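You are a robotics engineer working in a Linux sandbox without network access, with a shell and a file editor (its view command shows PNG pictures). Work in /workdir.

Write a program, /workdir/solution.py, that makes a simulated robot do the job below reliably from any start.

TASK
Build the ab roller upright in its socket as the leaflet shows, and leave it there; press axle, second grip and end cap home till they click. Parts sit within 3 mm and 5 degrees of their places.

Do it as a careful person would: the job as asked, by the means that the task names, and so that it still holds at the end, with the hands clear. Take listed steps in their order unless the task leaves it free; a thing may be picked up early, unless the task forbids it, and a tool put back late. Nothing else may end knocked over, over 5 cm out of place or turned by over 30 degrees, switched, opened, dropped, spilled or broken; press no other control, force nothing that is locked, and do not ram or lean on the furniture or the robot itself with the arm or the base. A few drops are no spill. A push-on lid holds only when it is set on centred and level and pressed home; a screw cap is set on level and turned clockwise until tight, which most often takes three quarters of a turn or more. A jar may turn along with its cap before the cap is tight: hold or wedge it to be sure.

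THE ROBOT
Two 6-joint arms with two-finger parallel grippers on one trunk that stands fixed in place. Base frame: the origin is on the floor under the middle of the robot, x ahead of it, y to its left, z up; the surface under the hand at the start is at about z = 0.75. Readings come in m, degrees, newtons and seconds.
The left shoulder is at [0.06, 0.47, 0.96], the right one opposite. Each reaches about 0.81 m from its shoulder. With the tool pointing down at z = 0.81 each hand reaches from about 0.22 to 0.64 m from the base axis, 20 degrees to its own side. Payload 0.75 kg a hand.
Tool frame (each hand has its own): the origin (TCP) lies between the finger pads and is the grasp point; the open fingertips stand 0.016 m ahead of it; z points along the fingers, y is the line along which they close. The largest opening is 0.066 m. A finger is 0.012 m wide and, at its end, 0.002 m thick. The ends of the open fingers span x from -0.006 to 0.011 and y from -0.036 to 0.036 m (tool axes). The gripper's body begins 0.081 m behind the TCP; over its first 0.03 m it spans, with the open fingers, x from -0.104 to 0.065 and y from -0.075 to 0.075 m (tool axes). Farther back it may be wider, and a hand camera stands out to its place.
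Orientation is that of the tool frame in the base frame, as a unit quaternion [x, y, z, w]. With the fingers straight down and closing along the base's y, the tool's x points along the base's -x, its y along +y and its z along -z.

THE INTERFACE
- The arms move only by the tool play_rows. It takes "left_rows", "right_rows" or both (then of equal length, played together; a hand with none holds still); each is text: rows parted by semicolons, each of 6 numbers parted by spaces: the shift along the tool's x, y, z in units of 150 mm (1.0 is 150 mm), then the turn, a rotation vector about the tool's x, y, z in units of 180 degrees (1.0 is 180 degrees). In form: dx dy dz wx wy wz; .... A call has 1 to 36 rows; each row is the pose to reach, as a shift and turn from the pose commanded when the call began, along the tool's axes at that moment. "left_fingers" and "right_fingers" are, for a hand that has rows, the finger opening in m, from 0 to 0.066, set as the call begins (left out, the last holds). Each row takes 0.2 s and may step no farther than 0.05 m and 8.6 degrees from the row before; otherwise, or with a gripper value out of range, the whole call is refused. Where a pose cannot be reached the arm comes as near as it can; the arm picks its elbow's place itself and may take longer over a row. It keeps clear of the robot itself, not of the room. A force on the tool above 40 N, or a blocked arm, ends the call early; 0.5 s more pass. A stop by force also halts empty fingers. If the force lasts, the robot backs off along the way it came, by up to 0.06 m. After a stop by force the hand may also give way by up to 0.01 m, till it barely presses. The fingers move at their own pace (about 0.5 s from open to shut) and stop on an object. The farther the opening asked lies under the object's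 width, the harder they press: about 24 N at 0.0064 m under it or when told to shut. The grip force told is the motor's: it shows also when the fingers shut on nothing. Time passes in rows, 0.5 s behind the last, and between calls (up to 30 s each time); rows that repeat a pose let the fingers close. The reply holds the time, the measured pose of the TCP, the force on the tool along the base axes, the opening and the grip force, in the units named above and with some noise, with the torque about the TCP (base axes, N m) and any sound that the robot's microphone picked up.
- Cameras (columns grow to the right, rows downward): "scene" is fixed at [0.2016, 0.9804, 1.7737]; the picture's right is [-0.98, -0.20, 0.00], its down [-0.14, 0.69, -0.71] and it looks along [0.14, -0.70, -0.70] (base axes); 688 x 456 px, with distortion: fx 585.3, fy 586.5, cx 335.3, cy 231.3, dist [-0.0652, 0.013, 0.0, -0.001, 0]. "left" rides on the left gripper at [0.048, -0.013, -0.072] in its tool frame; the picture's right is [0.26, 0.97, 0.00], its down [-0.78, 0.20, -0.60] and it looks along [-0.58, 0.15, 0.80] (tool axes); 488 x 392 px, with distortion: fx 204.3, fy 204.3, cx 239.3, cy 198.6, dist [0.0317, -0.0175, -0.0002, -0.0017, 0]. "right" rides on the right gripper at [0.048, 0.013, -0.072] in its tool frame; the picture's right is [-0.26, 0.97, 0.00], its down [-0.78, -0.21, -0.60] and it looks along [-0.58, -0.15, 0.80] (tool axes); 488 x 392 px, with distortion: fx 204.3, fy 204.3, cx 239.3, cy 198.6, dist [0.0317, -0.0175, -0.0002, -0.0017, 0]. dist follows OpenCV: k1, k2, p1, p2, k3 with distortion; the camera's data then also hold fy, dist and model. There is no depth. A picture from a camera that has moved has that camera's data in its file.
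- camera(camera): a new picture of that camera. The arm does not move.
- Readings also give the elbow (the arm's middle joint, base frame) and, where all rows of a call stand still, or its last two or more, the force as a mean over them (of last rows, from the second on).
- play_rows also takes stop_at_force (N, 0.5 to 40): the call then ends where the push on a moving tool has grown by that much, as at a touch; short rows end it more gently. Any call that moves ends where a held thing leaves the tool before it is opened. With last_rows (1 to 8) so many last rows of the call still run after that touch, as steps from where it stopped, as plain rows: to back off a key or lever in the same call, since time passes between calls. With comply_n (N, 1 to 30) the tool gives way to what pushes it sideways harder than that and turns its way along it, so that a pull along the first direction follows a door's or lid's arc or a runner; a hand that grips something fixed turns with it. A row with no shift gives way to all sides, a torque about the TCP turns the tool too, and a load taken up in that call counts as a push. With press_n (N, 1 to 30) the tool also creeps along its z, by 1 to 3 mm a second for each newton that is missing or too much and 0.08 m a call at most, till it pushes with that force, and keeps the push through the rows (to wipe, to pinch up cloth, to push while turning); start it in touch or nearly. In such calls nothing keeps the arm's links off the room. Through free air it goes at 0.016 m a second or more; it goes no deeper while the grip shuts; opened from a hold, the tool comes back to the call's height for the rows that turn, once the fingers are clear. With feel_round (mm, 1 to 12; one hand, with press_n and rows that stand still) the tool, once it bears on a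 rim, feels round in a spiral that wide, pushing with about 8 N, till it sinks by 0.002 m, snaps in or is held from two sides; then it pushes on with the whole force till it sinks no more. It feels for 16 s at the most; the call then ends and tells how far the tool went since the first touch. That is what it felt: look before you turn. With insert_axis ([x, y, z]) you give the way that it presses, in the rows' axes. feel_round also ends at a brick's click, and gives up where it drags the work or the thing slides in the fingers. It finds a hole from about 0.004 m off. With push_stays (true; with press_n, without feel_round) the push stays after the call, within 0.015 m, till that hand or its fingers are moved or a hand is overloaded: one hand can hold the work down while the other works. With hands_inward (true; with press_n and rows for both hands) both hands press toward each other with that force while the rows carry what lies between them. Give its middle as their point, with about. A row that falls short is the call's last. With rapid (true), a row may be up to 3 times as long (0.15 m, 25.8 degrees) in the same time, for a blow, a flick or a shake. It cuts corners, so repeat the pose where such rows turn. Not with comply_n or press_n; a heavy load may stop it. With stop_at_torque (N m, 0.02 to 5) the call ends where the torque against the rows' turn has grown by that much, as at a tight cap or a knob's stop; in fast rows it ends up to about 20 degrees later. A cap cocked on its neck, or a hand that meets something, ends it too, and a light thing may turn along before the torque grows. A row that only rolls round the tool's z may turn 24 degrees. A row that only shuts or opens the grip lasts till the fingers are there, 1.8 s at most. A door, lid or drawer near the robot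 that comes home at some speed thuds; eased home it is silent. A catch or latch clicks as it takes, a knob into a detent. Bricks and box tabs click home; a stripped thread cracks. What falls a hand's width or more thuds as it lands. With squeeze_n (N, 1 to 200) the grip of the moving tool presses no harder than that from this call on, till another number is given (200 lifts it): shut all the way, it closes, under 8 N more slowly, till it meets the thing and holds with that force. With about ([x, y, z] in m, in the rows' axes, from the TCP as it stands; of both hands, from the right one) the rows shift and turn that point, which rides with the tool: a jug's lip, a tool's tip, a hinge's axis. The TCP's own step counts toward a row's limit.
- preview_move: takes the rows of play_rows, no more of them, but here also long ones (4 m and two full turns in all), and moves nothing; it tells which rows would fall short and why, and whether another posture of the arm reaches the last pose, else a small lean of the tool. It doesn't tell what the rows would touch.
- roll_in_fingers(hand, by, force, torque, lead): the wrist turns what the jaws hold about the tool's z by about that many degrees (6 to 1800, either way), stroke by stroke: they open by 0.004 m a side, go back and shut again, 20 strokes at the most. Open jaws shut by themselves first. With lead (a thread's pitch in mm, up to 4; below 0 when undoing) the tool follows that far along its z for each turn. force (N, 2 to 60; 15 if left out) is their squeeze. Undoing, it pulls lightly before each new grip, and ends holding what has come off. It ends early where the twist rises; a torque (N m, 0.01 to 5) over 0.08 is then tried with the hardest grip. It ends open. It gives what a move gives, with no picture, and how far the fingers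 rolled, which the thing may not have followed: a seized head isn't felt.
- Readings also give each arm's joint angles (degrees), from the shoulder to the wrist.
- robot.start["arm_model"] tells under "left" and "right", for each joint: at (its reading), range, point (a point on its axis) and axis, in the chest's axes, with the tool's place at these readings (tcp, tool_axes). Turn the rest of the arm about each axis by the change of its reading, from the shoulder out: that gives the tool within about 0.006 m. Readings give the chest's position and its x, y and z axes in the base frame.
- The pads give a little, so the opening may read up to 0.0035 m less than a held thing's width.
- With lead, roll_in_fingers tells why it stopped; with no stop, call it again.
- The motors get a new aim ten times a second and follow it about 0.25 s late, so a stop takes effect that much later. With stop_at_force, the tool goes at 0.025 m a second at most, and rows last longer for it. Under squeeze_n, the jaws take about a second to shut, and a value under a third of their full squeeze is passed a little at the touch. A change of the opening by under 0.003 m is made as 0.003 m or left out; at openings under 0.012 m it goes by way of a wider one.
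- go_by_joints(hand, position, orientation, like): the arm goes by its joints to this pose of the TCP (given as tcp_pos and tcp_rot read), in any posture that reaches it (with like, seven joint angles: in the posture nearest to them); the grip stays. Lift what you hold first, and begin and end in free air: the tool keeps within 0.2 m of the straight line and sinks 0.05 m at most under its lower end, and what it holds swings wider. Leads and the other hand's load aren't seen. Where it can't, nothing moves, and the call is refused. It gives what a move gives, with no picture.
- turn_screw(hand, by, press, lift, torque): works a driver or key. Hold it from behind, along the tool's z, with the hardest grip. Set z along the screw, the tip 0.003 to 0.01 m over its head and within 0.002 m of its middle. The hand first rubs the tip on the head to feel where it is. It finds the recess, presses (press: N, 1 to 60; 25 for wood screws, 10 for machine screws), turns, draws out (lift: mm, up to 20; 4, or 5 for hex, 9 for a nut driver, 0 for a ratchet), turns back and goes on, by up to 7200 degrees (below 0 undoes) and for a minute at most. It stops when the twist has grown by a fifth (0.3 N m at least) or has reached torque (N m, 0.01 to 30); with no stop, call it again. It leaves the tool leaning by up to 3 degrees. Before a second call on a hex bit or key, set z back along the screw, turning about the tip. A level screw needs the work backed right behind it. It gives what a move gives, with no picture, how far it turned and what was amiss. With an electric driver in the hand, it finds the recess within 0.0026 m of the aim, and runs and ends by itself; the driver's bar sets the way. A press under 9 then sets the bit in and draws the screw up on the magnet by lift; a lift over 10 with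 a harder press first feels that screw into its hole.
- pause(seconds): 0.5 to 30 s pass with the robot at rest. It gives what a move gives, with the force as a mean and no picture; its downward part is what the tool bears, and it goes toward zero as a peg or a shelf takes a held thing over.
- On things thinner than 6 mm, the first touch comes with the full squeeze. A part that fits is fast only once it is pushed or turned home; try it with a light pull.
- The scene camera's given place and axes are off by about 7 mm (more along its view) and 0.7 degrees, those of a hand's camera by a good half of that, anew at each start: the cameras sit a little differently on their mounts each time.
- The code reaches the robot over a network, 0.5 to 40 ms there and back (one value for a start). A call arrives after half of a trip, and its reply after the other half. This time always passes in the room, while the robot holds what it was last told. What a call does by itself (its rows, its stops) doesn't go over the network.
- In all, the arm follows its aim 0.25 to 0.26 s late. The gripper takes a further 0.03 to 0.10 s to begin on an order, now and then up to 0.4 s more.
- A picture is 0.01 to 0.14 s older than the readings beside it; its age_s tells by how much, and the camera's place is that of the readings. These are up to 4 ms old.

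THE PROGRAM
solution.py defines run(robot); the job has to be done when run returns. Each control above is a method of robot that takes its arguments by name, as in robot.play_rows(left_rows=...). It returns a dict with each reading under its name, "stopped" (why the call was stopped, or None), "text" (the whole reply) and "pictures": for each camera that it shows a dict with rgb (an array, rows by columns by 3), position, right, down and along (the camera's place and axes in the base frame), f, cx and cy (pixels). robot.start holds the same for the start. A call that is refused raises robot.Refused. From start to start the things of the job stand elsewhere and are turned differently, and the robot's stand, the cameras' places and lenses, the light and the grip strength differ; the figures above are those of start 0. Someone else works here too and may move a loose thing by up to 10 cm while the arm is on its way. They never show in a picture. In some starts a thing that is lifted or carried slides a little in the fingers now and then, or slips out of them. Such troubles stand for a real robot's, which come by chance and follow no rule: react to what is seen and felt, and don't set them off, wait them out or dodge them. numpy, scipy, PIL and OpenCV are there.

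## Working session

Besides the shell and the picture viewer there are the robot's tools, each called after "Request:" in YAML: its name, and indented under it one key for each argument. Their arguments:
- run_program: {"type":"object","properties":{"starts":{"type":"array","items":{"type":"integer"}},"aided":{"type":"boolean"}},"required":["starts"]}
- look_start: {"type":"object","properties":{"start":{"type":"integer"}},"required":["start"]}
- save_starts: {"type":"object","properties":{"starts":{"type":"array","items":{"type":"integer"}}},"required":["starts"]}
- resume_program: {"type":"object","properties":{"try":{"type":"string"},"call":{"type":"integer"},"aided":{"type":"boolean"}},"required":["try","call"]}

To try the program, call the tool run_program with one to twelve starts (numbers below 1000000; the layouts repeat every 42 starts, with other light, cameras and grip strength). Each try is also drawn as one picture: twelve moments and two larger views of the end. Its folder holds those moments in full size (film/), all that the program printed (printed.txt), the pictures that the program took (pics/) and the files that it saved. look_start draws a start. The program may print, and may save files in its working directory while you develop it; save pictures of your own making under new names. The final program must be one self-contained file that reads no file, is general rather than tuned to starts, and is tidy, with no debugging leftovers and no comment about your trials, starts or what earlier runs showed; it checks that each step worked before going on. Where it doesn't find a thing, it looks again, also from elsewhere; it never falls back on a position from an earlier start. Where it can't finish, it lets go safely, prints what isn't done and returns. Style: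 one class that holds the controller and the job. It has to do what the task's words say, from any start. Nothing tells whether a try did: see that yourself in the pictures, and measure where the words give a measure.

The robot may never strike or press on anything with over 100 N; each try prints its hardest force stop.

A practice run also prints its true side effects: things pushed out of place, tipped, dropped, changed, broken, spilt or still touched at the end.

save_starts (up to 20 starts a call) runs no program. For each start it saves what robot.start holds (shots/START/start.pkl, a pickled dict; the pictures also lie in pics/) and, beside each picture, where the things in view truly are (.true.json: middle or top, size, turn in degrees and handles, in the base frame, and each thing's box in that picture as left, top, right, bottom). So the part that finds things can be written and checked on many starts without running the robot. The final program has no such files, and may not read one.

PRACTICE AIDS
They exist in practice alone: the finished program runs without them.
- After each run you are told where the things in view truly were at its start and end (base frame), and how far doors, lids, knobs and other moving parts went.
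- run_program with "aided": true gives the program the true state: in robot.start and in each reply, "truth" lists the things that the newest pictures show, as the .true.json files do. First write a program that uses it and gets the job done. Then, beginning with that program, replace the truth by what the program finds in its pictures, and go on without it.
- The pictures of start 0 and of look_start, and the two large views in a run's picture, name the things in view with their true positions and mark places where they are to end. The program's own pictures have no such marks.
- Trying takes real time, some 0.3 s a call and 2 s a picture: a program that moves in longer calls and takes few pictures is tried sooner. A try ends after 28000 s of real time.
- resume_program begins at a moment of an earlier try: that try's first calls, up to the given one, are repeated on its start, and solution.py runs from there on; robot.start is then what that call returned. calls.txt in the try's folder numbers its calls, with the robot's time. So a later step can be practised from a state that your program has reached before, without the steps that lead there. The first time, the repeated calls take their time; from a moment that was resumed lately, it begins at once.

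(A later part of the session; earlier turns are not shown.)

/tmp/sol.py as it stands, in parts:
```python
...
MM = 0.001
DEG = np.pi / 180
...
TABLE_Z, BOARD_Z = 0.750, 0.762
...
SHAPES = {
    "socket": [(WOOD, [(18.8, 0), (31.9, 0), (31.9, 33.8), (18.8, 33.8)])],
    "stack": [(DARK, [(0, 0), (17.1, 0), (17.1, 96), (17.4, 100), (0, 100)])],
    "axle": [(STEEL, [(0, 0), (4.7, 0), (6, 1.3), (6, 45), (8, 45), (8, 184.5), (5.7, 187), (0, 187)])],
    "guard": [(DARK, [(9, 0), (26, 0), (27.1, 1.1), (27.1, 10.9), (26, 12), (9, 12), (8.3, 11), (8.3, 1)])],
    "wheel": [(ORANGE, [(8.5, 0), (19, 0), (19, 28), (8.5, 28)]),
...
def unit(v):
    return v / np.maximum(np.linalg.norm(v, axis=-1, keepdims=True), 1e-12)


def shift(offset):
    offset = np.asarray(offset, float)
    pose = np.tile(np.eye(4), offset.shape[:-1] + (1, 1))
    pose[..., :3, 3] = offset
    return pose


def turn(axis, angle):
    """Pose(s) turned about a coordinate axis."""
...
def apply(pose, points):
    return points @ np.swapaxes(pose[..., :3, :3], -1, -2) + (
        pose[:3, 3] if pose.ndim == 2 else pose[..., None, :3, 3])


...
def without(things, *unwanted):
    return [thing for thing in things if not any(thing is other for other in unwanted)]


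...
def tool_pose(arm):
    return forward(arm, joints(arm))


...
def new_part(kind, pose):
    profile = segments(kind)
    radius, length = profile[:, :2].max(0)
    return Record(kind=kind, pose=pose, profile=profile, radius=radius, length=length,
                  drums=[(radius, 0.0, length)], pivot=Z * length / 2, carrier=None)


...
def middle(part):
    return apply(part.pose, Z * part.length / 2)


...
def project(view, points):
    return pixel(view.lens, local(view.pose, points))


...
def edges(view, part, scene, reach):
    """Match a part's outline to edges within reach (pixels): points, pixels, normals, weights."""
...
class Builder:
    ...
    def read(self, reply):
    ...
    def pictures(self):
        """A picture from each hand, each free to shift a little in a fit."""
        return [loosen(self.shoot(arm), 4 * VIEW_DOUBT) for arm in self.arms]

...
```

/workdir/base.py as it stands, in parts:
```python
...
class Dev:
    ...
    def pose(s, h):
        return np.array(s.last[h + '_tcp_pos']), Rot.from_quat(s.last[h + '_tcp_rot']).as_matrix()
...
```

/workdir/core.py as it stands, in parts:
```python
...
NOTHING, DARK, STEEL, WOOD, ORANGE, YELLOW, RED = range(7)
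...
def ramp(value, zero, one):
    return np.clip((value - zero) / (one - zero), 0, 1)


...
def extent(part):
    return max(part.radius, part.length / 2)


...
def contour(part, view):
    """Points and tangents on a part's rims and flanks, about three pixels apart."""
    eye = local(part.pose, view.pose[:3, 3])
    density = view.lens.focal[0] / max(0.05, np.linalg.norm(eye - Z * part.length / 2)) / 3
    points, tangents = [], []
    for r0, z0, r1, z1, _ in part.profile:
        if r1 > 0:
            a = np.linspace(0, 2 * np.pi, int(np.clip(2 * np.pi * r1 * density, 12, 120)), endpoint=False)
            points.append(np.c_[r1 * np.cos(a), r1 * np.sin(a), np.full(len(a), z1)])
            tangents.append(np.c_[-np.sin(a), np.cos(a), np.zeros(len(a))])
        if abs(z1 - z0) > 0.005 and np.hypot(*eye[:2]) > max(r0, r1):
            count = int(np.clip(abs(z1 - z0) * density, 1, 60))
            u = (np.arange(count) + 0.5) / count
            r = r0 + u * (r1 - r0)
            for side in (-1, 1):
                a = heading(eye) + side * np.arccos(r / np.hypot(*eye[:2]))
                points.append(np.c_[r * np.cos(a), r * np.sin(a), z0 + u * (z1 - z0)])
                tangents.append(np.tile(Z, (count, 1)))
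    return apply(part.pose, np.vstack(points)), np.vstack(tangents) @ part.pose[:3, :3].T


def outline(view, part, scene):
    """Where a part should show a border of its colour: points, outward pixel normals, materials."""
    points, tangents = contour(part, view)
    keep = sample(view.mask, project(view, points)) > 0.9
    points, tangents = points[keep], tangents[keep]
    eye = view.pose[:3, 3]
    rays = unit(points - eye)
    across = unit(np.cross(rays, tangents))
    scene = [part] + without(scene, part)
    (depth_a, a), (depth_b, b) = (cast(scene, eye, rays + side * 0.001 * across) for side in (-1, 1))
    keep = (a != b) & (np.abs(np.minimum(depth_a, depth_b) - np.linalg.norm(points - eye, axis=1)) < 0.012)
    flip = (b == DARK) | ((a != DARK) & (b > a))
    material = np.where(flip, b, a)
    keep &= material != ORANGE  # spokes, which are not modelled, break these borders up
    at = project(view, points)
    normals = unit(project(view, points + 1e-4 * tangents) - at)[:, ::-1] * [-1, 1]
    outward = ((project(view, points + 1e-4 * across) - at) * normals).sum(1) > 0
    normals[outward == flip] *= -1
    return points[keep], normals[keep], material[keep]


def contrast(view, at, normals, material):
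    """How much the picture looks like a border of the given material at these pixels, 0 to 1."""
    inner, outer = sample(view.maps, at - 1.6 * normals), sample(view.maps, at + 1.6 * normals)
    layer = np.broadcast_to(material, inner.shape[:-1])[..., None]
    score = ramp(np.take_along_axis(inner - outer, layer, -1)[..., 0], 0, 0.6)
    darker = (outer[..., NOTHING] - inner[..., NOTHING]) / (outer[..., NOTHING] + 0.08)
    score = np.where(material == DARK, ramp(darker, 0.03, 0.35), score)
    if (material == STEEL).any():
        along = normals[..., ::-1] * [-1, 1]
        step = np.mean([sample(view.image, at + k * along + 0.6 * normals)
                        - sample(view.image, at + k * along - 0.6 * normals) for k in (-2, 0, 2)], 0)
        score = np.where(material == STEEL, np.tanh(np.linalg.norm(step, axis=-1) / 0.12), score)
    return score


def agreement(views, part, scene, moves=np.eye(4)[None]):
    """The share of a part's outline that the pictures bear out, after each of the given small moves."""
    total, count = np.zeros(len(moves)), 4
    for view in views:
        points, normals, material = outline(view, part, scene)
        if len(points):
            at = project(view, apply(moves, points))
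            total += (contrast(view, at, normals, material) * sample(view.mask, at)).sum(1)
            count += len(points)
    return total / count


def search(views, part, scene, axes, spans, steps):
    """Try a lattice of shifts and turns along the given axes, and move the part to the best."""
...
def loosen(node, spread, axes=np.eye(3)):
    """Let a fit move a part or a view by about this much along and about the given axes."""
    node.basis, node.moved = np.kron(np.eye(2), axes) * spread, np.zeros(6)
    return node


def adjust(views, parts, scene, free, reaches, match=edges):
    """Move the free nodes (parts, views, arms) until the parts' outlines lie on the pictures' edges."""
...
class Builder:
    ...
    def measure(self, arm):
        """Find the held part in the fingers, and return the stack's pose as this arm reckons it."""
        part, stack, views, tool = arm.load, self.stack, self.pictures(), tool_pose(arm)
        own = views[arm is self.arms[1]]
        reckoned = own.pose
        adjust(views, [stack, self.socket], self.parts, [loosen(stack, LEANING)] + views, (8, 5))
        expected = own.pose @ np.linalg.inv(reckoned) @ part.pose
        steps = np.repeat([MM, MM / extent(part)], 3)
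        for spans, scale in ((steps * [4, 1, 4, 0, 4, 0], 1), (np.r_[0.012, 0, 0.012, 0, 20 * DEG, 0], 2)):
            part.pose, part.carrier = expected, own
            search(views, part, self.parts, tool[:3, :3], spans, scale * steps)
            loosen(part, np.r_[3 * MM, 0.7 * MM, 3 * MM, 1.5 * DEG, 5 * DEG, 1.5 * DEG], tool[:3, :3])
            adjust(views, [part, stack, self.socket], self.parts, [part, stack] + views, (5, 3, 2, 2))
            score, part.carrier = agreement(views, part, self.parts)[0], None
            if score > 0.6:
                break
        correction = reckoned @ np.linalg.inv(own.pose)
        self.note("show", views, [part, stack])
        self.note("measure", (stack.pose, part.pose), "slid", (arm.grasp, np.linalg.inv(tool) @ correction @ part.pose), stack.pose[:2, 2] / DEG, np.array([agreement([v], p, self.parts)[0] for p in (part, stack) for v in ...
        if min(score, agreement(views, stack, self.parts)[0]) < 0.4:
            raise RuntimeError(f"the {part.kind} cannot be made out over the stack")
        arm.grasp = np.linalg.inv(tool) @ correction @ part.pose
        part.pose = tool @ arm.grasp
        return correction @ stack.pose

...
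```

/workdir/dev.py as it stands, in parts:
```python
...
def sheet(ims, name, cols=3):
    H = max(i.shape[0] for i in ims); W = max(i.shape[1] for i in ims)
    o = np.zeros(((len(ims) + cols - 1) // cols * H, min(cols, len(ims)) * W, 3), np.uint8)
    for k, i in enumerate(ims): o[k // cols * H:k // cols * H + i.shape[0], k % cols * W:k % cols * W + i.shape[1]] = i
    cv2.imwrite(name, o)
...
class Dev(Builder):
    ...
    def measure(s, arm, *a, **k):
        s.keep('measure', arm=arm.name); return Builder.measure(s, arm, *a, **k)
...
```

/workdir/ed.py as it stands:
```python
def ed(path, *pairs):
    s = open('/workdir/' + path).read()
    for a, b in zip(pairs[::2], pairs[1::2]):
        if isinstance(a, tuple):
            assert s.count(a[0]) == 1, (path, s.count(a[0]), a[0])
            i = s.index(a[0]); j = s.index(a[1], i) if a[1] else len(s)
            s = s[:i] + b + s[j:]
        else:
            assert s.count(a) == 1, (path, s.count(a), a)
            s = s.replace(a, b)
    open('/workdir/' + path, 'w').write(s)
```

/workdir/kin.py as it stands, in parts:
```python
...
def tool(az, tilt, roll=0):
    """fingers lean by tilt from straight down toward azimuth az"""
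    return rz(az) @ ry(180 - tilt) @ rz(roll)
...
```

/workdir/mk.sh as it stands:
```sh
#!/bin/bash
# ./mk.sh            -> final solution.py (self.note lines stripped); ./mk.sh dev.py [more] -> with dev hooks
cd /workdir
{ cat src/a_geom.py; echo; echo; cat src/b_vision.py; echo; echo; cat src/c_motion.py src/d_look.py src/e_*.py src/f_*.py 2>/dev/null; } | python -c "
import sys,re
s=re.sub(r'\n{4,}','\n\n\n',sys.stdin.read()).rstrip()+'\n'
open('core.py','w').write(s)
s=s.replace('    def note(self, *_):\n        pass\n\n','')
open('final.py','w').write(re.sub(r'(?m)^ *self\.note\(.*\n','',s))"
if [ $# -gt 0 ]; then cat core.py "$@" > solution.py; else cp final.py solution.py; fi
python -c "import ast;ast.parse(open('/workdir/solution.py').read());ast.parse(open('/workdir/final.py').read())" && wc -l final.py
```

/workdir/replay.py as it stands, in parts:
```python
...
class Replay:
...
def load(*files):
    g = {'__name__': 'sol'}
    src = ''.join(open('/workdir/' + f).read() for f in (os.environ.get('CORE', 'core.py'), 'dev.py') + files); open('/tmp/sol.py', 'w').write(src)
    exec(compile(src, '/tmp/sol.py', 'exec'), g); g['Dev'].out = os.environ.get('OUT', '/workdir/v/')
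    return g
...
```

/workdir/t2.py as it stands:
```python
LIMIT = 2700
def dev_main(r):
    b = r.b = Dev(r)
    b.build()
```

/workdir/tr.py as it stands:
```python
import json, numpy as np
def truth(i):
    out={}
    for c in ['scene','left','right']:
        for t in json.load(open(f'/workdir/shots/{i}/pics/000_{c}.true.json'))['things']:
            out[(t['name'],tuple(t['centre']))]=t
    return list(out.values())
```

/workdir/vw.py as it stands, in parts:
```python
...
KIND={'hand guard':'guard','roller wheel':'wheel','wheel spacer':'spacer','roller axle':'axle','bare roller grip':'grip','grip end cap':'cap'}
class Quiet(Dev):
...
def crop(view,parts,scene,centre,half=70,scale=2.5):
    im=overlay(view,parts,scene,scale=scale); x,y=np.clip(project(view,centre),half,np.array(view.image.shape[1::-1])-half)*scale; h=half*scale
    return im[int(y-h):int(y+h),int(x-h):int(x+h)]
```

View /workdir/v/a.jpg

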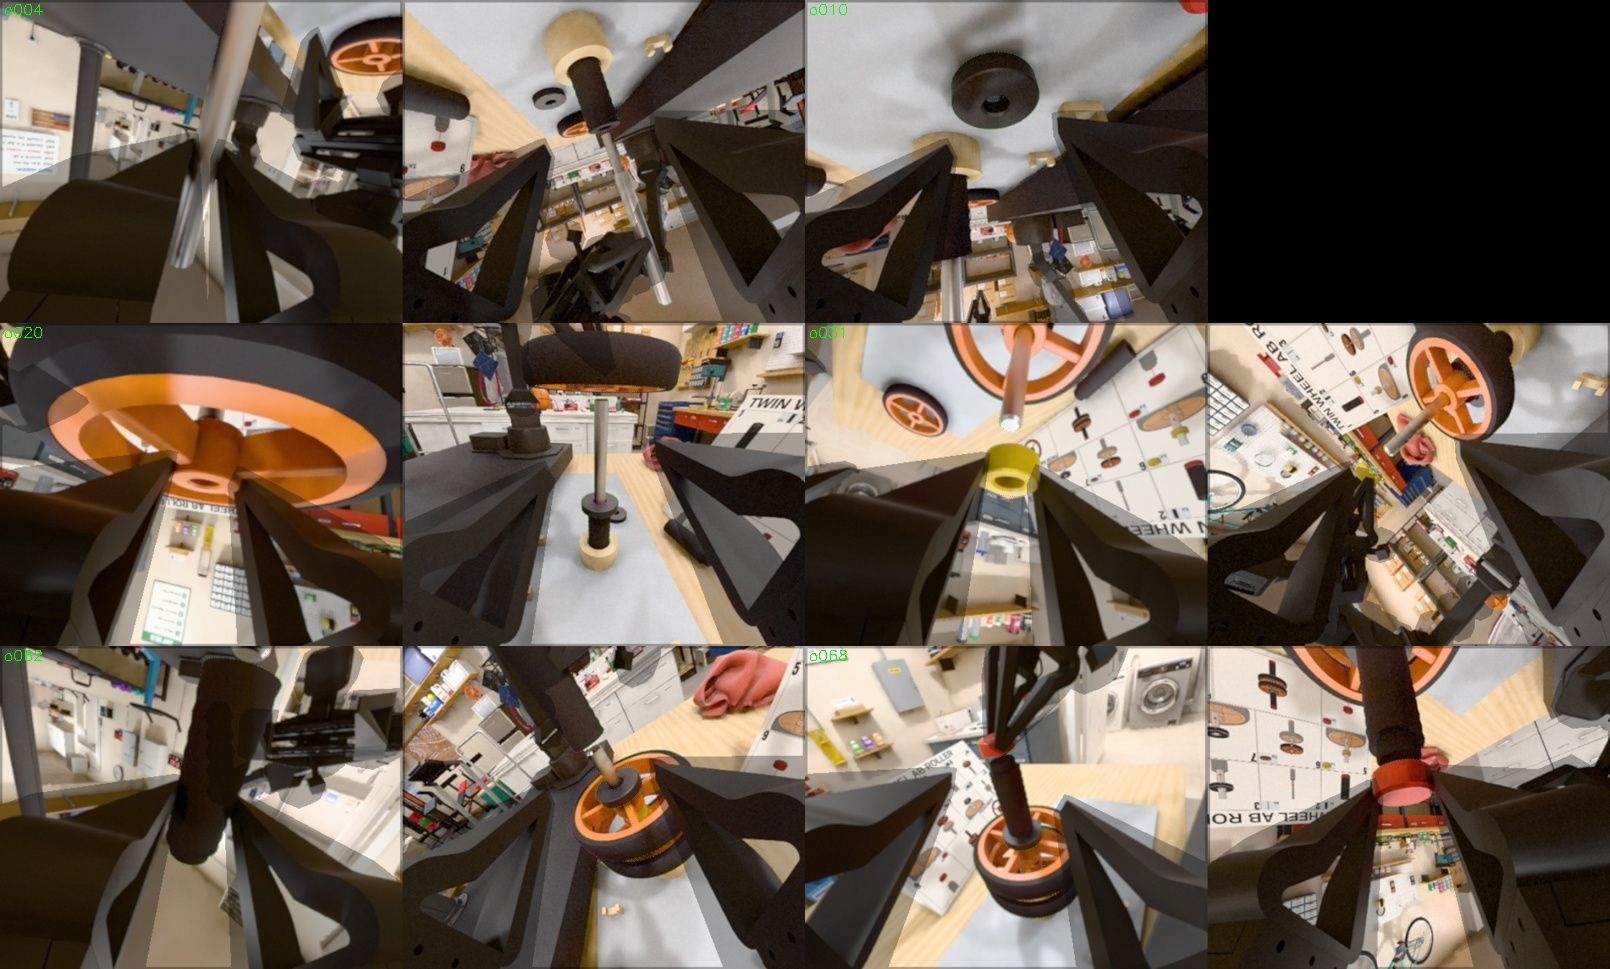

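```bash
cd /workdir && cat > mb.py <<'E'
"""measure benchmark: python mb.py kinds runs... ; error of (part middle - stack axis) against truth, plain and from perturbed priors"""
from vw import *
import copy
class Bench(Quiet):
    def __init__(s,path):
        s.r=r=Replay(os.path.abspath(path)); r.b=s; Quiet.__init__(s,r); s.L=r.L
        s.shots=[i for i,e in enumerate(r.L) if e[0]=='camera']; s.S=pickle.load(open(path+'/states.pkl','rb'))
    def keep(s,*a,**k): pass
    def restore(s,st):
        st=copy.deepcopy(st)
        for a,d in zip(s.arms,st['arms']): vars(a).update(d)
        for k in 'parts boxes socket stack board steps threaded clicked'.split(): setattr(s,k,st[k])
        s.seek(st['call']); return st
    def seek(s,call):
        s.r.i=call; s.r.k=sum(i<=call for i in s.shots); s.read(next(e[2] for e in s.L[call::-1] if 'left_opening' in e[2]))
    def truth(s,call,kind):
        T=[t for j in s.shots if call<j<=s.r.i for t in s.L[j][2].get('truth',[])]
        held=max([t for t in T if KIND.get(t['name'])==kind],key=lambda t:t['centre'][2],default=None)
        base={'axle':'capped roller grip','cap':'bare roller grip'}.get(kind,'roller axle')
        B=[t for t in T+[t for j in s.shots[::-1] if j<=call for t in s.L[j][2].get('truth',[])] if t['name']==base][0]
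        return held,B
    def error(s,arm,call,base):
        held,B=s.truth(call,arm.load.kind)
        if not held: return np.full(4,np.nan)
        e=(middle(arm.load)-apply(base,Z*(B['centre'][2]-BOARD_Z)))-(np.array(held['centre'])-B['centre'])
        t=held['tilt']; return np.r_[e*1000,np.arccos(arm.load.pose[2,2])/DEG-min(t,180-t)]
if __name__=='__main__':
    kinds=sys.argv[1].split(','); rng=np.random.default_rng(0); N=int(os.environ.get('N',3)); allE=[]
    for path in sys.argv[2:]:
        b=Bench(path); prev=None
        for st in b.S:
            if st['what']!='measure': prev=None; continue
            b.restore(st); arm=b.arms[st['arm']=='right']
            if arm.load.kind not in kinds and kinds!=['all']: continue
            if prev is not None: arm.grasp,b.stack.pose=prev; b.seek(st['call'])
            g0,s0=arm.grasp,b.stack.pose; out=[]
            for k in range(N+1):
                arm.grasp,b.stack.pose=g0,s0
                if k:
                    down=-tool_pose(arm)[2,:3]*[1,0,1]
                    arm.grasp=shift(-unit(down)*rng.uniform(3,8)*MM)@turn(Y,rng.normal(0,4)*DEG*(k>1))@ref
                b.seek(st['call'])
                try: base=b.measure(arm); e=b.error(arm,st['call'],base)
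                except RuntimeError: e=np.full(4,99.)
                if not k: ref=arm.grasp; prev=arm.grasp,b.stack.pose
                out.append(e)
            out=np.array(out); allE.append(out); lat=np.hypot(out[:,0],out[:,1])
            if os.environ.get('A') or lat.max()>1.8 or np.abs(out[:,2:]).max()>2.5: print(path[5:],st['call'],arm.load.kind,out[0].round(1),'lat',lat.round(1),'z',out[1:,2].round(1),'tilt',out[1:,3].round(1))
    E=np.array(allE); lat=np.hypot(E[...,0],E[...,1]); bad=(lat>1.8)|(np.abs(E[...,2:]).max(-1)>2.5)
    print('n',len(E),'plain: median lat %.2f bad %d;'%(np.nanmedian(lat[:,0]),bad[:,0].sum()),'perturbed: bad %d of %d'%(bad[:,1:].sum(),bad[:,1:].size))
E
./mk.sh dev.py t2.py; (python mb.py all runs/020_start{23,7} > st/a.txt &  python mb.py all runs/020_start{9,13,11,14} > st/b.txt; wait); cat st/a.txt st/b.txt
```

```text
1564 final.py
020_start23 240 axle [ 0.3 -0.2  0.4  1.1] lat [0.4 0.5 0.4 0.6] z [7.4 1.8 8.2] tilt [1.3 1.2 1.3]
020_start23 243 axle [-0.8 -1.2 -1.1  0.1] lat [1.5 1.9 1.1 1.9] z [5.4 0.6 5.6] tilt [ 0.3 -0.   0.3]
020_start23 246 axle [-0.8  0.1  1.5  0.3] lat [0.8 1.1 1.1 1.2] z [5.4 1.8 8.7] tilt [0.4 0.4 0.4]
020_start23 249 axle [-0.  -0.2  0.9  0.4] lat [0.2 1.  0.9 1. ] z [2.1 2.1 6.4] tilt [0.5 0.5 0.5]
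020_start23 253 axle [-0.7 -0.9 -0.8  0.3] lat [1.1 1.2 0.2 1.7] z [-0.7  6.4 -2.4] tilt [0.4 1.2 0.4]
020_start23 380 wheel [ 0.4 -2.2  0.2 -0.3] lat [2.2 2.2 2.2 2.2] z [0.2 0.2 0.2] tilt [-0.3 -0.3 -0.3]
020_start23 383 wheel [-0.1 -3.8  0.8  0.6] lat [3.8 3.8 3.8 3.8] z [0.8 0.8 0.8] tilt [0.6 0.6 0.6]
020_start23 395 wheel [ 0.5 -2.  -0.1 -0.5] lat [2.1 2.1 2.1 2.1] z [-0.1 -0.1 -0.1] tilt [-0.5 -0.5 -0.5]
020_start23 441 wheel [ 0.2 -2.2  0.9  0. ] lat [2.2 2.2 2.2 2.2] z [0.9 0.9 0.9] tilt [0. 0. 0.]
020_start23 444 wheel [-0.  -1.8 -0.1 -0.1] lat [1.8 1.8 1.8 1.8] z [-0.1 -0.1 -0.1] tilt [-0.2 -0.1 -0.1]
020_start23 482 spacer [-0.2 -0.4  0.5  1.4] lat [0.4 0.6 0.5 1.7] z [0.9 0.5 2.9] tilt [-0.4  1.2 12.1]
020_start23 523 wheel [-2.  -0.   0.8  1.1] lat [2.  2.  2.4 2.1] z [0.8 0.8 0.8] tilt [1.1 1.1 1.1]
020_start23 599 guard [ 1.9 -1.6 -3.3  5.5] lat [2.5 2.7 2.6 2.5] z [-3.4 -3.3 -3.3] tilt [5.4 5.4 5.5]
020_start23 602 guard [ 2.4 -2.1 -4.3 -3.3] lat [3.2 3.3 3.3 0.4] z [-4.4 -4.4  1.6] tilt [-3.3 -3.3  4.4]
020_start23 605 guard [ 3.  -3.1 -5.  -8.2] lat [4.3 4.3 4.4 4.4] z [-5.  -5.1 -5.1] tilt [-8.2 -8.1 -8.1]
020_start23 611 guard [ 0.8 -0.9 -0.4  0.2] lat [1.2 1.3 1.1 1.1] z [ 0.5 -0.3 -0.4] tilt [3.6 0.2 0.2]
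020_start23 672 guard [ 2.8 -2.5 -4.   5.1] lat [3.7 4.1 3.9 3.9] z [-4.2 -4.1 -4.1] tilt [5.  5.1 5.1]
020_start23 675 guard [ 4.6 -4.4 -5.7 -4.1] lat [6.4 6.5 6.5 6.7] z [-5.8 -5.8 -6. ] tilt [-4.2 -4.1 -4.2]
020_start23 678 guard [ 4.5 -3.7 -5.7 -8.5] lat [ 5.9  0.7  6.5 10.2] z [-0.1 -6.  -7.6] tilt [-0.  -8.2 -6.6]
020_start23 688 guard [ 5.1 -3.9 -5.7 -7.2] lat [6.4 6.2 6.3 6.3] z [-5.6 -5.7 -5.7] tilt [-7.2 -7.2 -7.2]
020_start23 718 grip [ 0.9 -1.9  0.5  0.5] lat [2.1 2.1 2.1 2.1] z [0.5 0.5 0.5] tilt [0.5 0.5 0.5]
020_start23 721 grip [ 0.4 -1.1  0.5  0.3] lat [1.2 2.5 2.4 2.5] z [1.  0.9 1. ] tilt [0.4 0.3 0.3]
020_start23 725 grip [ 0.4 -0.6  0.6  0.4] lat [0.7 0.7 2.1 2.7] z [0.6 3.4 0.6] tilt [0.4 1.4 3.4]
020_start7 148 axle [ 1.1  2.4 -2.   0.8] lat [2.6 2.1 3.8 2.5] z [2.  4.1 2.1] tilt [0.4 2.3 0.7]
020_start7 151 axle [-0.1  1.8 -1.6  0.7] lat [1.8 1.8 3.2 2.6] z [ 1.7 -0.7  4.5] tilt [ 0.7 -0.5  2.9]
020_start7 159 axle [ 0.4  1.  -1.5 -0.7] lat [1.1 0.9 0.8 0.9] z [3.6 3.6 3.6] tilt [-0.9 -0.9 -0.9]
020_start7 250 wheel [ 1.9  1.7 -0.7  0.7] lat [2.5 2.7 1.1 2.6] z [-0.6  0.2 -0.6] tilt [0.9 1.8 0.7]
020_start7 420 grip [-2.1  1.8 -0.2 -0.5] lat [2.8 2.8 2.8 2.8] z [-0.2 -0.2 -0.2] tilt [-0.6 -0.5 -0.5]
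020_start7 423 grip [-1.2  1.5 -0.6 -0.9] lat [2.  2.  2.1 2. ] z [-0.6 -0.3 -0.6] tilt [-0.9 -0.6 -0.9]
n 63 plain: median lat 1.24 bad 18; perturbed: bad 72 of 189
020_start9 102 axle [ 0.   1.7 -0.3  0.3] lat [1.7 1.6 1.6 1.7] z [4.9 1.  6.2] tilt [0.3 0.3 0.3]
020_start9 105 axle [0.7 2.3 0.4 0.2] lat [2.4 2.2 3.7 2.2] z [4.7 4.8 5.8] tilt [0.2 2.  0.2]
020_start9 116 axle [ 0.1  0.1  1.3 -0.4] lat [0.1 0.3 0.4 0.4] z [9.2 8.1 8.1] tilt [-0.4 -0.4 -0.4]
020_start9 184 guard [ 0.5  1.9 -0.4 -0.7] lat [2. 2. 2. 2.] z [-0.4 -0.4 -0.4] tilt [-0.7 -0.7 -0.7]
020_start9 441 grip [-0.2 -0.1 -0.1  0.9] lat [0.3 0.3 0.7 0.2] z [-0.1  5.6 -0.1] tilt [0.9 1.3 1. ]
020_start13 87 axle [1.3 1.3 0.5 0.3] lat [1.8 1.5 1.5 1.2] z [7.3 7.3 2.2] tilt [0.3 0.3 2.1]
020_start13 90 axle [1.2 0.5 0.3 0.4] lat [1.3 1.3 1.3 1.3] z [4.8 7.7 0.3] tilt [0.4 0.4 0.4]
020_start13 94 axle [0.4 0.1 0.  0.2] lat [0.4 0.3 0.3 2.2] z [6.1 0.1 4.8] tilt [0.2 0.2 1.2]
020_start13 274 spacer [0.3 0.  0.1 0.2] lat [0.3 0.4 0.7 0.3] z [ 0.1 -1.1  0.1] tilt [0.2 7.2 0.2]
020_start13 383 grip [ 1.6  0.3 -0.  -0.7] lat [1.6 2.3 1.6 1.6] z [ 0.6 -0.  -0. ] tilt [ 0.6 -0.7 -0.6]
020_start11 499 axle [ 0.4  0.9 -1.  -0.4] lat [1.  1.2 1.2 1.2] z [4.2 7.6 1.5] tilt [-0.2 -0.2 -0.3]
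020_start11 502 axle [-0.2 -0.5 -1.4  0.4] lat [0.6 0.5 0.5 0.5] z [3.9 3.4 3.8] tilt [0.4 0.4 0.4]
020_start11 508 axle [ 0.2 -0.6 -1.4  0.7] lat [0.6 0.6 1.1 0.6] z [0.5 3.4 6.6] tilt [0.8 2.3 1.2]
020_start14 89 axle [-0.3  0.2  0.8 -0.2] lat [0.3 0.3 1.2 0.3] z [7.1 6.5 0.8] tilt [-0.2  0.1 -0.2]
020_start14 92 axle [ 0.3 -0.3  1.6  0. ] lat [0.5 0.4 0.5 0.5] z [4.6 9.8 7.5] tilt [0. 0. 0.]
020_start14 97 axle [-0.1 -0.4  1.9  0.1] lat [0.4 0.4 0.5 0.4] z [7.5 8.9 5.4] tilt [0.  0.1 0. ]
n 63 plain: median lat 0.72 bad 3; perturbed: bad 35 of 189
```

```bash
cd /workdir && cp core.py old/core_pre_measure.py && python - <<'E'
from ed import ed
ed('src/b_vision.py',
'int(np.clip(2 * np.pi * r1 * density, 12, 120))','int(np.clip(2 * np.pi * r1 * density, 24, 120))',
'int(np.clip(abs(z1 - z0) * density, 1, 60))','int(np.clip(abs(z1 - z0) * density, 1, 24))',
('    keep = (a != b) & (np.abs(np.minimum','    keep &= material != ORANGE'),
'''    sunk = np.abs(np.minimum(depth_a, depth_b) - np.linalg.norm(points - eye, axis=1))
    keep = np.where(a != b, sunk < 0.012, (sunk < 0.0005) & (part.carrier is view))
    flip = (b == DARK) | ((a != DARK) & (b > a))
    material = np.where(flip, b, a)
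''',
'''    return points[keep], normals[keep], material[keep]
''','''    return points[keep], normals[keep], np.where(a == b, NOTHING, material)[keep]
''',
'''    if (material == STEEL).any():''','''    score = np.where(material == NOTHING, ramp(np.abs(darker), 0.03, 0.35), score)
    if (material == STEEL).any():''',
'''            count += len(points)
''','''            count += np.count_nonzero(material)
''')
ed('src/e_job.py',
('        steps = np.repeat([MM, MM / extent(part)], 3)\n','        correction = reckoned @'),
'''        steps, fits = np.repeat([MM, MM / extent(part)], 3), []
        part.carrier = own
        for wide in (False, True):
            part.pose = expected
            if wide:
                search(views, part, self.parts, tool[:3, :3], np.r_[0.012, 0, 0.012, 0, 16 * DEG, 0], 2 * steps)
            search(views, part, self.parts, tool[:3, :3], steps * [2, 1, 2, 0, 2, 0], 0.5 * steps)
            fits.append((agreement(views, part, self.parts)[0] - 0.03 * wide, part.pose))
        part.pose = max(fits, key=lambda fit: fit[0])[1]
        loosen(part, np.r_[2 * MM, 0.7 * MM, 2 * MM, 1.5 * DEG, 3 * DEG, 1.5 * DEG], tool[:3, :3])
        adjust(views, [part, stack, self.socket], self.parts, [part, stack] + views, (4, 3, 2, 2))
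        part.carrier = None
        score, scale = agreement(views, part, self.parts)[0], np.array([fit[0] for fit in fits])
''')
E
cat > mb.sh <<'E'
cd /workdir; ./mk.sh dev.py t2.py >/dev/null; K=${1:-all}; (python mb.py $K runs/020_start{23,7} > st/a.txt &  python mb.py $K runs/020_start{9,13,11,14} > st/b.txt; wait); cat st/a.txt st/b.txt
E
chmod +x mb.sh; time ./mb.sh
```

```text
020_start23 243 axle [-0.6 -2.4 -3.1  0.3] lat [2.4 2.  2.  2. ] z [1.1 1.  1.1] tilt [0.3 0.4 0.3]
020_start23 253 axle [-0.5 -1.7 -2.5  0.3] lat [1.8 1.2 1.1 1.2] z [-0.8 -0.8 -0.8] tilt [0.3 0.2 0.3]
020_start23 380 wheel [ 0.4 -2.3  0.3 -0.3] lat [2.3 2.3 2.3 2.3] z [0.3 0.3 0.3] tilt [-0.3 -0.3 -0.3]
020_start23 383 wheel [-0.1 -3.8  0.9  0.6] lat [3.8 3.8 3.8 3.8] z [0.9 0.9 0.9] tilt [0.6 0.6 0.6]
020_start23 395 wheel [ 0.5 -2.  -0.1 -0.5] lat [2.1 2.1 2.1 2.1] z [-0.1 -0.1 -0.1] tilt [-0.5 -0.5 -0.5]
020_start23 441 wheel [ 0.2 -2.1  0.9  0. ] lat [2.1 2.1 2.1 2.3] z [0.9 0.9 0.9] tilt [0.  0.  0.1]
020_start23 482 spacer [-0.3 -0.3  0.6  1.5] lat [0.5 1.9 0.5 0.5] z [-2.1  0.6  0.4] tilt [1.5 1.6 1.8]
020_start23 523 wheel [-2.3  0.1  0.9  1.1] lat [2.3 2.2 2.2 2.3] z [0.8 0.8 0.9] tilt [1.1 1.1 1.1]
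020_start23 718 grip [ 0.9 -1.7  0.5  0.4] lat [2.  2.  2.9 2. ] z [0.5 0.8 0.5] tilt [0.5 0.1 0.5]
020_start7 148 axle [-0.   2.   0.3  0.5] lat [2. 2. 2. 2.] z [0.3 0.3 0.3] tilt [0.6 0.5 0.6]
020_start7 151 axle [0.1 1.9 0.2 0.8] lat [1.9 1.9 1.9 1.8] z [ 0.2  0.2 -1.5] tilt [0.8 0.8 0.7]
020_start7 159 axle [ 0.3  0.9 -0.2 -0.8] lat [1.  1.  0.8 1. ] z [ 5.6  3.7 -0.2] tilt [-0.8 -1.  -0.8]
020_start7 250 wheel [ 1.9  1.9 -0.7  0.8] lat [2.7 2.7 2.7 2.6] z [-0.7 -0.7 -0.7] tilt [0.7 0.7 0.7]
020_start7 420 grip [-2.   1.8 -0.2 -0.5] lat [2.7 2.7 2.7 2.7] z [-0.2 -0.2 -0.2] tilt [-0.5 -0.5 -0.5]
020_start7 423 grip [-1.2  1.5 -0.6 -0.9] lat [1.9 1.9 1.9 1.9] z [-0.6 -0.6 -0.6] tilt [-0.9 -0.9 -0.9]
n 63 plain: median lat 1.18 bad 13; perturbed: bad 39 of 189
020_start9 105 axle [0.7 1.6 0.4 0.2] lat [1.8 1.8 1.7 1.6] z [6.4 2.7 0.3] tilt [0.2 0.2 0.2]
020_start9 116 axle [ 0.2 -0.1 -0.4 -0.5] lat [0.3 0.4 0.4 0.3] z [9.4 9.4 8.3] tilt [-0.4 -0.4 -0.4]
020_start9 184 guard [ 0.5  2.  -0.4 -0.5] lat [2. 2. 2. 2.] z [-0.4 -0.4 -0.4] tilt [-0.5 -0.5 -0.5]
020_start9 334 spacer [ 0.1  0.6 -0.3  2.4] lat [0.6 0.7 0.6 0.7] z [-0.3 -0.3 -0.2] tilt [2.5 2.6 2.2]
020_start13 87 axle [1.4 1.4 0.3 0.3] lat [1.9 1.9 1.9 1.9] z [0.3 0.3 0.3] tilt [0.3 0.3 0.3]
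020_start13 94 axle [ 0.4  0.1 -0.1  0.3] lat [0.4 0.4 0.4 0.4] z [ 5.9 -0.1 -0.1] tilt [0.2 0.2 0.2]
020_start13 264 spacer [ 0.5  0.6 -1.5  3.2] lat [0.8 0.9 0.9 0.9] z [-1.5 -1.5 -1.5] tilt [3.2 3.1 3.2]
020_start13 274 spacer [ 1.2  0.7 -2.   3.8] lat [1.4 1.4 1.4 1.4] z [-2. -2. -2.] tilt [3.8 3.8 3.8]
020_start14 92 axle [-0.7 -0.4  1.9  0.7] lat [0.8 0.1 0.5 0.5] z [5.6 2.  2. ] tilt [0.5 0.7 0.7]
020_start14 97 axle [-0.3 -0.4 -0.3  0.1] lat [0.5 0.5 0.5 0.4] z [-0.4  5.7  4.2] tilt [0.1 0.1 0.1]
n 63 plain: median lat 0.76 bad 4; perturbed: bad 23 of 189
real	2m25.145s
user	4m27.335s
sys	0m14.996s
```

```bash
cd /workdir && cat > mz.py <<'E'
"""python mz.py RUN:call ... zoomed overlays of a measure"""
from mb import *
ims=[]
for a in sys.argv[1:]:
    path,call=a.split(':'); b=Bench('runs/'+path); st=[s for s in b.S if s['what']=='measure' and s['call']==int(call)][0]; b.restore(st); arm=b.arms[st['arm']=='right']
    def note(tag,*a):
        if tag=='show':
            views,(part,stack)=a; own=[v for v in views if v.arm is arm][0]; part.carrier=own
            big=part.kind in ('wheel','axle','grip')
            for v in [own]+without(views,own): h=(190 if big else 60) if v is own else (100 if big else 40); ims.append(crop(v,[part,stack],b.parts,middle(part),h,200/h))
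            part.carrier=None
    b.note=note; b.measure(arm)
sheet(ims,'v/a.jpg',4)
E
python mz.py 020_start13:264 020_start13:274 020_start9:334 020_start23:482
```

```text
(no output)
```

View /workdir/v/a.jpg

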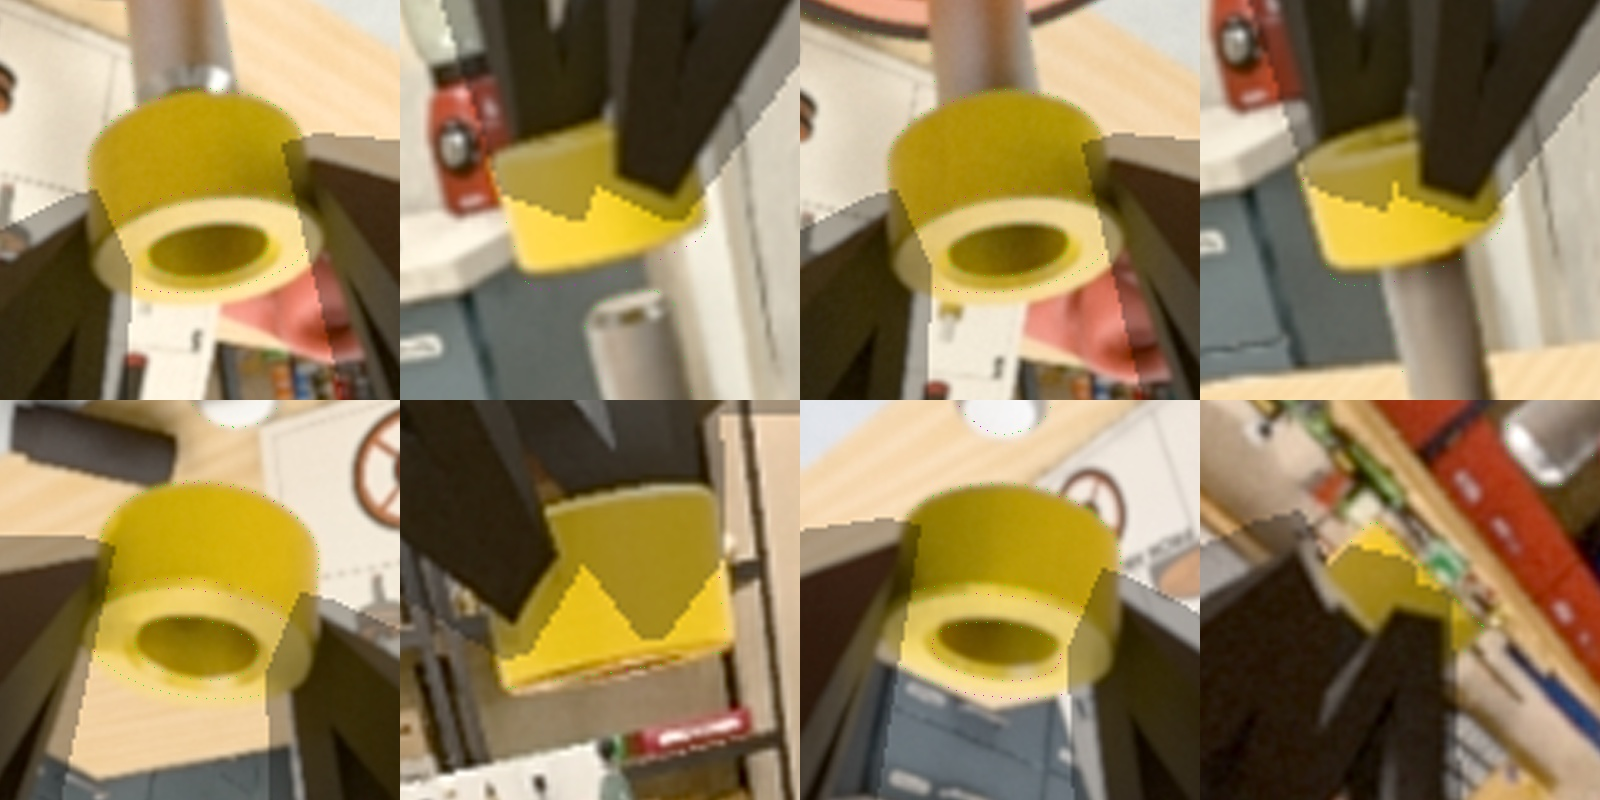

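```bash
cd /workdir && cat > pf.py <<'E'
from mb import *
kind=sys.argv[1]
def ring_(R,H,oc,ic,bore=8.3): return [(bore+ic,0)]+([(R-oc,0),(R,oc),(R,H-oc),(R-oc,H)] if oc else [(R,0),(R,H)])+[(bore+ic,H),(bore,H-ic),(bore,ic)]
def cap_(R,H,oc): return [(0,0),(R,0),(R,H-oc),(R-oc,H),(0,H)]
V={'spacer':[(ring_,(R,16,0,ic)) for R in (15,15.25,15.5,15.8) for ic in (1.5,2)],
   'guard':[(ring_,(R,12,oc,ic)) for R,oc in ((26.5,0),(27,0),(27.1,1.1)) for ic in (1,1.5,2)],
   'cap':[(cap_,(R,H,oc)) for R,H in ((17,14),(17.3,14),(17,13.5)) for oc in (1.5,2.2,3)]}[kind]
D=[]
for s in (23,7,9,13):
    b=Bench('runs/020_start%d'%s); S=[t for t in b.S if t['what']=='measure' and t['steps'][0][0]==kind]
    for st in [t for t,u in zip(S,[None]+S) if u is None or t['call']-u['call']>20][:2]:
        b.restore(st); arm=b.arms[st['arm']=='right']; b.measure(arm); b.seek(st['call']); own=b.pictures()[arm is b.arms[1]]; D.append((own,arm.load.pose))
for f,a in V:
    SHAPES[kind]=[(SHAPES[kind][0][0],f(*a))]; o=[]
    for own,pose in D:
        p=new_part(kind,pose); p.carrier=own; loosen(p,np.r_[[5*MM]*3,.1,.1,0]); adjust([own],[p],[p],[p],(4,3,2,2))
        pts,at,n,w=edges(own,p,[p],2.5); r=np.abs(((at-project(own,pts))*n).sum(1))
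        o.append((np.average(r,weights=w),np.arccos(p.pose[2,2])/DEG))
    o=np.array(o); print(a,'res %.3f'%o[:,0].mean(),'tilt',o[:,1].round(1))
E
(python pf.py spacer > st/a.txt; python pf.py cap >> st/a.txt) & python pf.py guard > st/b.txt; wait; cat st/a.txt st/b.txt
```

```text
(15, 16, 0, 1.5) res 0.365 tilt [0.6 0.3 1.1 1. ]
(15, 16, 0, 2) res 0.492 tilt [0.6 0.9 1.7 1.4]
(15.25, 16, 0, 1.5) res 0.290 tilt [0.9 0.3 1.  1.1]
(15.25, 16, 0, 2) res 0.439 tilt [1.1 0.7 1.  1.3]
(15.5, 16, 0, 1.5) res 0.266 tilt [1.2 0.3 1.1 1.1]
(15.5, 16, 0, 2) res 0.383 tilt [1.5 0.6 0.6 1.2]
(15.8, 16, 0, 1.5) res 0.269 tilt [1.4 0.5 1.3 1.2]
(15.8, 16, 0, 2) res 0.337 tilt [1.8 0.7 0.8 1.5]
(17, 14, 1.5) res 0.212 tilt [0.4 0.3 1.5 0.5]
(17, 14, 2.2) res 0.301 tilt [1.2 1.7 0.8 1.8]
(17, 14, 3) res 0.458 tilt [2.4 3.6 1.6 4.2]
(17.3, 14, 1.5) res 0.216 tilt [0.4 0.1 1.6 0.6]
(17.3, 14, 2.2) res 0.246 tilt [1.  1.3 0.5 1.4]
(17.3, 14, 3) res 0.471 tilt [2.1 3.1 1.7 3.7]
(17, 13.5, 1.5) res 0.225 tilt [0.3 0.3 1.6 0.9]
(17, 13.5, 2.2) res 0.229 tilt [0.9 1.2 0.1 1.2]
(17, 13.5, 3) res 0.451 tilt [2.1 3.  2.3 3.5]
(26.5, 12, 0, 1) res 0.472 tilt [1.1 0.6 1.8 0.7 1.3 1.1 0.7 1.4]
(26.5, 12, 0, 1.5) res 0.275 tilt [1.  0.7 1.8 0.8 1.4 1.1 0.8 0.7]
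(26.5, 12, 0, 2) res 0.403 tilt [1.3 0.5 1.8 0.7 1.8 1.2 0.9 0.7]
(27, 12, 0, 1) res 0.455 tilt [1.3 1.1 2.  0.9 1.5 1.3 1.  1.5]
(27, 12, 0, 1.5) res 0.245 tilt [1.2 0.9 2.  0.9 1.5 1.3 1.  0.9]
(27, 12, 0, 2) res 0.329 tilt [1.3 0.2 2.  0.9 1.7 1.4 1.1 0.7]
(27.1, 12, 1.1, 1) res 0.361 tilt [0.4 0.6 0.9 0.4 0.5 0.4 0.2 0.6]
(27.1, 12, 1.1, 1.5) res 0.239 tilt [0.4 0.5 0.9 0.4 0.5 0.4 0.2 0.3]
(27.1, 12, 1.1, 2) res 0.391 tilt [0.4 0.8 0.9 0.4 0.5 0.4 0.2 0.3]
```

```bash
cd /workdir && python - <<'E'
from ed import ed
ed('pf.py',("V={'spacer'","D=[]"),"""V={'spacer':[(ring_,(R,H,0,ic,bo)) for R in (15.5,) for H in (15.7,16,16.3) for ic,bo in ((1.5,8.3),(1.5,8.5),(1.2,8.4))],
   'guard':[(ring_,(27,H,oc,1.5,bo)) for H in (11.7,12) for oc in (0,.5,.8,1) for bo in (8.3,8.5)],
   'cap':[(cap_,(R,H,oc)) for R,H in ((17,14),(17.15,14)) for oc in (1,1.3,1.5,1.8)]}[kind]
""")
E
(python pf.py spacer > st/a.txt; python pf.py cap >> st/a.txt) & python pf.py guard > st/b.txt; wait; cat st/a.txt st/b.txt;  python mz.py 020_start23:599 020_start9:184 020_start23:383 020_start23:763 020_start23:243 020_start9:116
```

```text
(15.5, 15.7, 0, 1.5, 8.3) res 0.231 tilt [1.1 0.5 1.4 1.3]
(15.5, 15.7, 0, 1.5, 8.5) res 0.258 tilt [0.8 0.7 1.8 1.5]
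(15.5, 15.7, 0, 1.2, 8.4) res 0.342 tilt [1.5 0.6 1.8 1.3]
(15.5, 16, 0, 1.5, 8.3) res 0.266 tilt [1.2 0.3 1.1 1.1]
(15.5, 16, 0, 1.5, 8.5) res 0.276 tilt [0.7 0.4 1.4 1.2]
(15.5, 16, 0, 1.2, 8.4) res 0.380 tilt [1.6 0.3 1.5 1.1]
(15.5, 16.3, 0, 1.5, 8.3) res 0.315 tilt [1.4 0.1 0.8 1.1]
(15.5, 16.3, 0, 1.5, 8.5) res 0.317 tilt [0.8 0.3 1.2 1.1]
(15.5, 16.3, 0, 1.2, 8.4) res 0.425 tilt [1.9 0.4 1.2 1.1]
(17, 14, 1) res 0.223 tilt [0.6 0.7 2.2 1.5]
(17, 14, 1.3) res 0.232 tilt [0.4 0.1 1.9 0.8]
(17, 14, 1.5) res 0.212 tilt [0.4 0.3 1.5 0.5]
(17, 14, 1.8) res 0.192 tilt [0.9 1.  0.8 0.7]
(17.15, 14, 1) res 0.227 tilt [0.7 0.8 2.2 1.7]
(17.15, 14, 1.3) res 0.240 tilt [0.4 0.3 2.  1. ]
(17.15, 14, 1.5) res 0.207 tilt [0.4 0.2 1.5 0.6]
(17.15, 14, 1.8) res 0.174 tilt [0.8 0.7 0.8 0.4]
(27, 11.7, 0, 1.5, 8.3) res 0.224 tilt [1.3 1.  2.3 1.1 1.6 1.5 1.2 1. ]
(27, 11.7, 0, 1.5, 8.5) res 0.218 tilt [1.4 1.  2.3 1.1 1.7 1.5 1.2 1.1]
(27, 11.7, 0.5, 1.5, 8.3) res 0.416 tilt [0.9 0.8 1.8 0.9 1.1 1.1 0.8 0.7]
(27, 11.7, 0.5, 1.5, 8.5) res 0.447 tilt [1.  0.8 1.7 0.9 1.1 1.1 0.8 0.7]
(27, 11.7, 0.8, 1.5, 8.3) res 0.218 tilt [0.7 0.7 1.4 0.8 0.8 0.9 0.6 0.6]
(27, 11.7, 0.8, 1.5, 8.5) res 0.261 tilt [0.7 0.7 1.4 0.8 0.8 0.9 0.6 0.7]
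(27, 11.7, 1, 1.5, 8.3) res 0.264 tilt [0.6 0.7 1.2 0.7 0.7 0.7 0.5 0.6]
(27, 11.7, 1, 1.5, 8.5) res 0.321 tilt [0.5 0.6 1.1 0.7 0.6 0.7 0.5 0.6]
(27, 12, 0, 1.5, 8.3) res 0.245 tilt [1.2 0.9 2.  0.9 1.5 1.3 1.  0.9]
(27, 12, 0, 1.5, 8.5) res 0.232 tilt [1.2 0.8 2.  1.  1.6 1.3 1.  0.9]
(27, 12, 0.5, 1.5, 8.3) res 0.409 tilt [0.8 0.7 1.6 0.7 1.1 0.9 0.7 0.6]
(27, 12, 0.5, 1.5, 8.5) res 0.423 tilt [0.9 0.6 1.6 0.7 1.1 0.9 0.7 0.7]
(27, 12, 0.8, 1.5, 8.3) res 0.185 tilt [0.6 0.5 1.3 0.5 0.7 0.6 0.4 0.4]
(27, 12, 0.8, 1.5, 8.5) res 0.227 tilt [0.6 0.4 1.2 0.5 0.7 0.7 0.4 0.5]
(27, 12, 1, 1.5, 8.3) res 0.214 tilt [0.5 0.5 1.1 0.5 0.5 0.5 0.3 0.3]
(27, 12, 1, 1.5, 8.5) res 0.261 tilt [0.4 0.5 1.  0.5 0.5 0.5 0.3 0.4]
```

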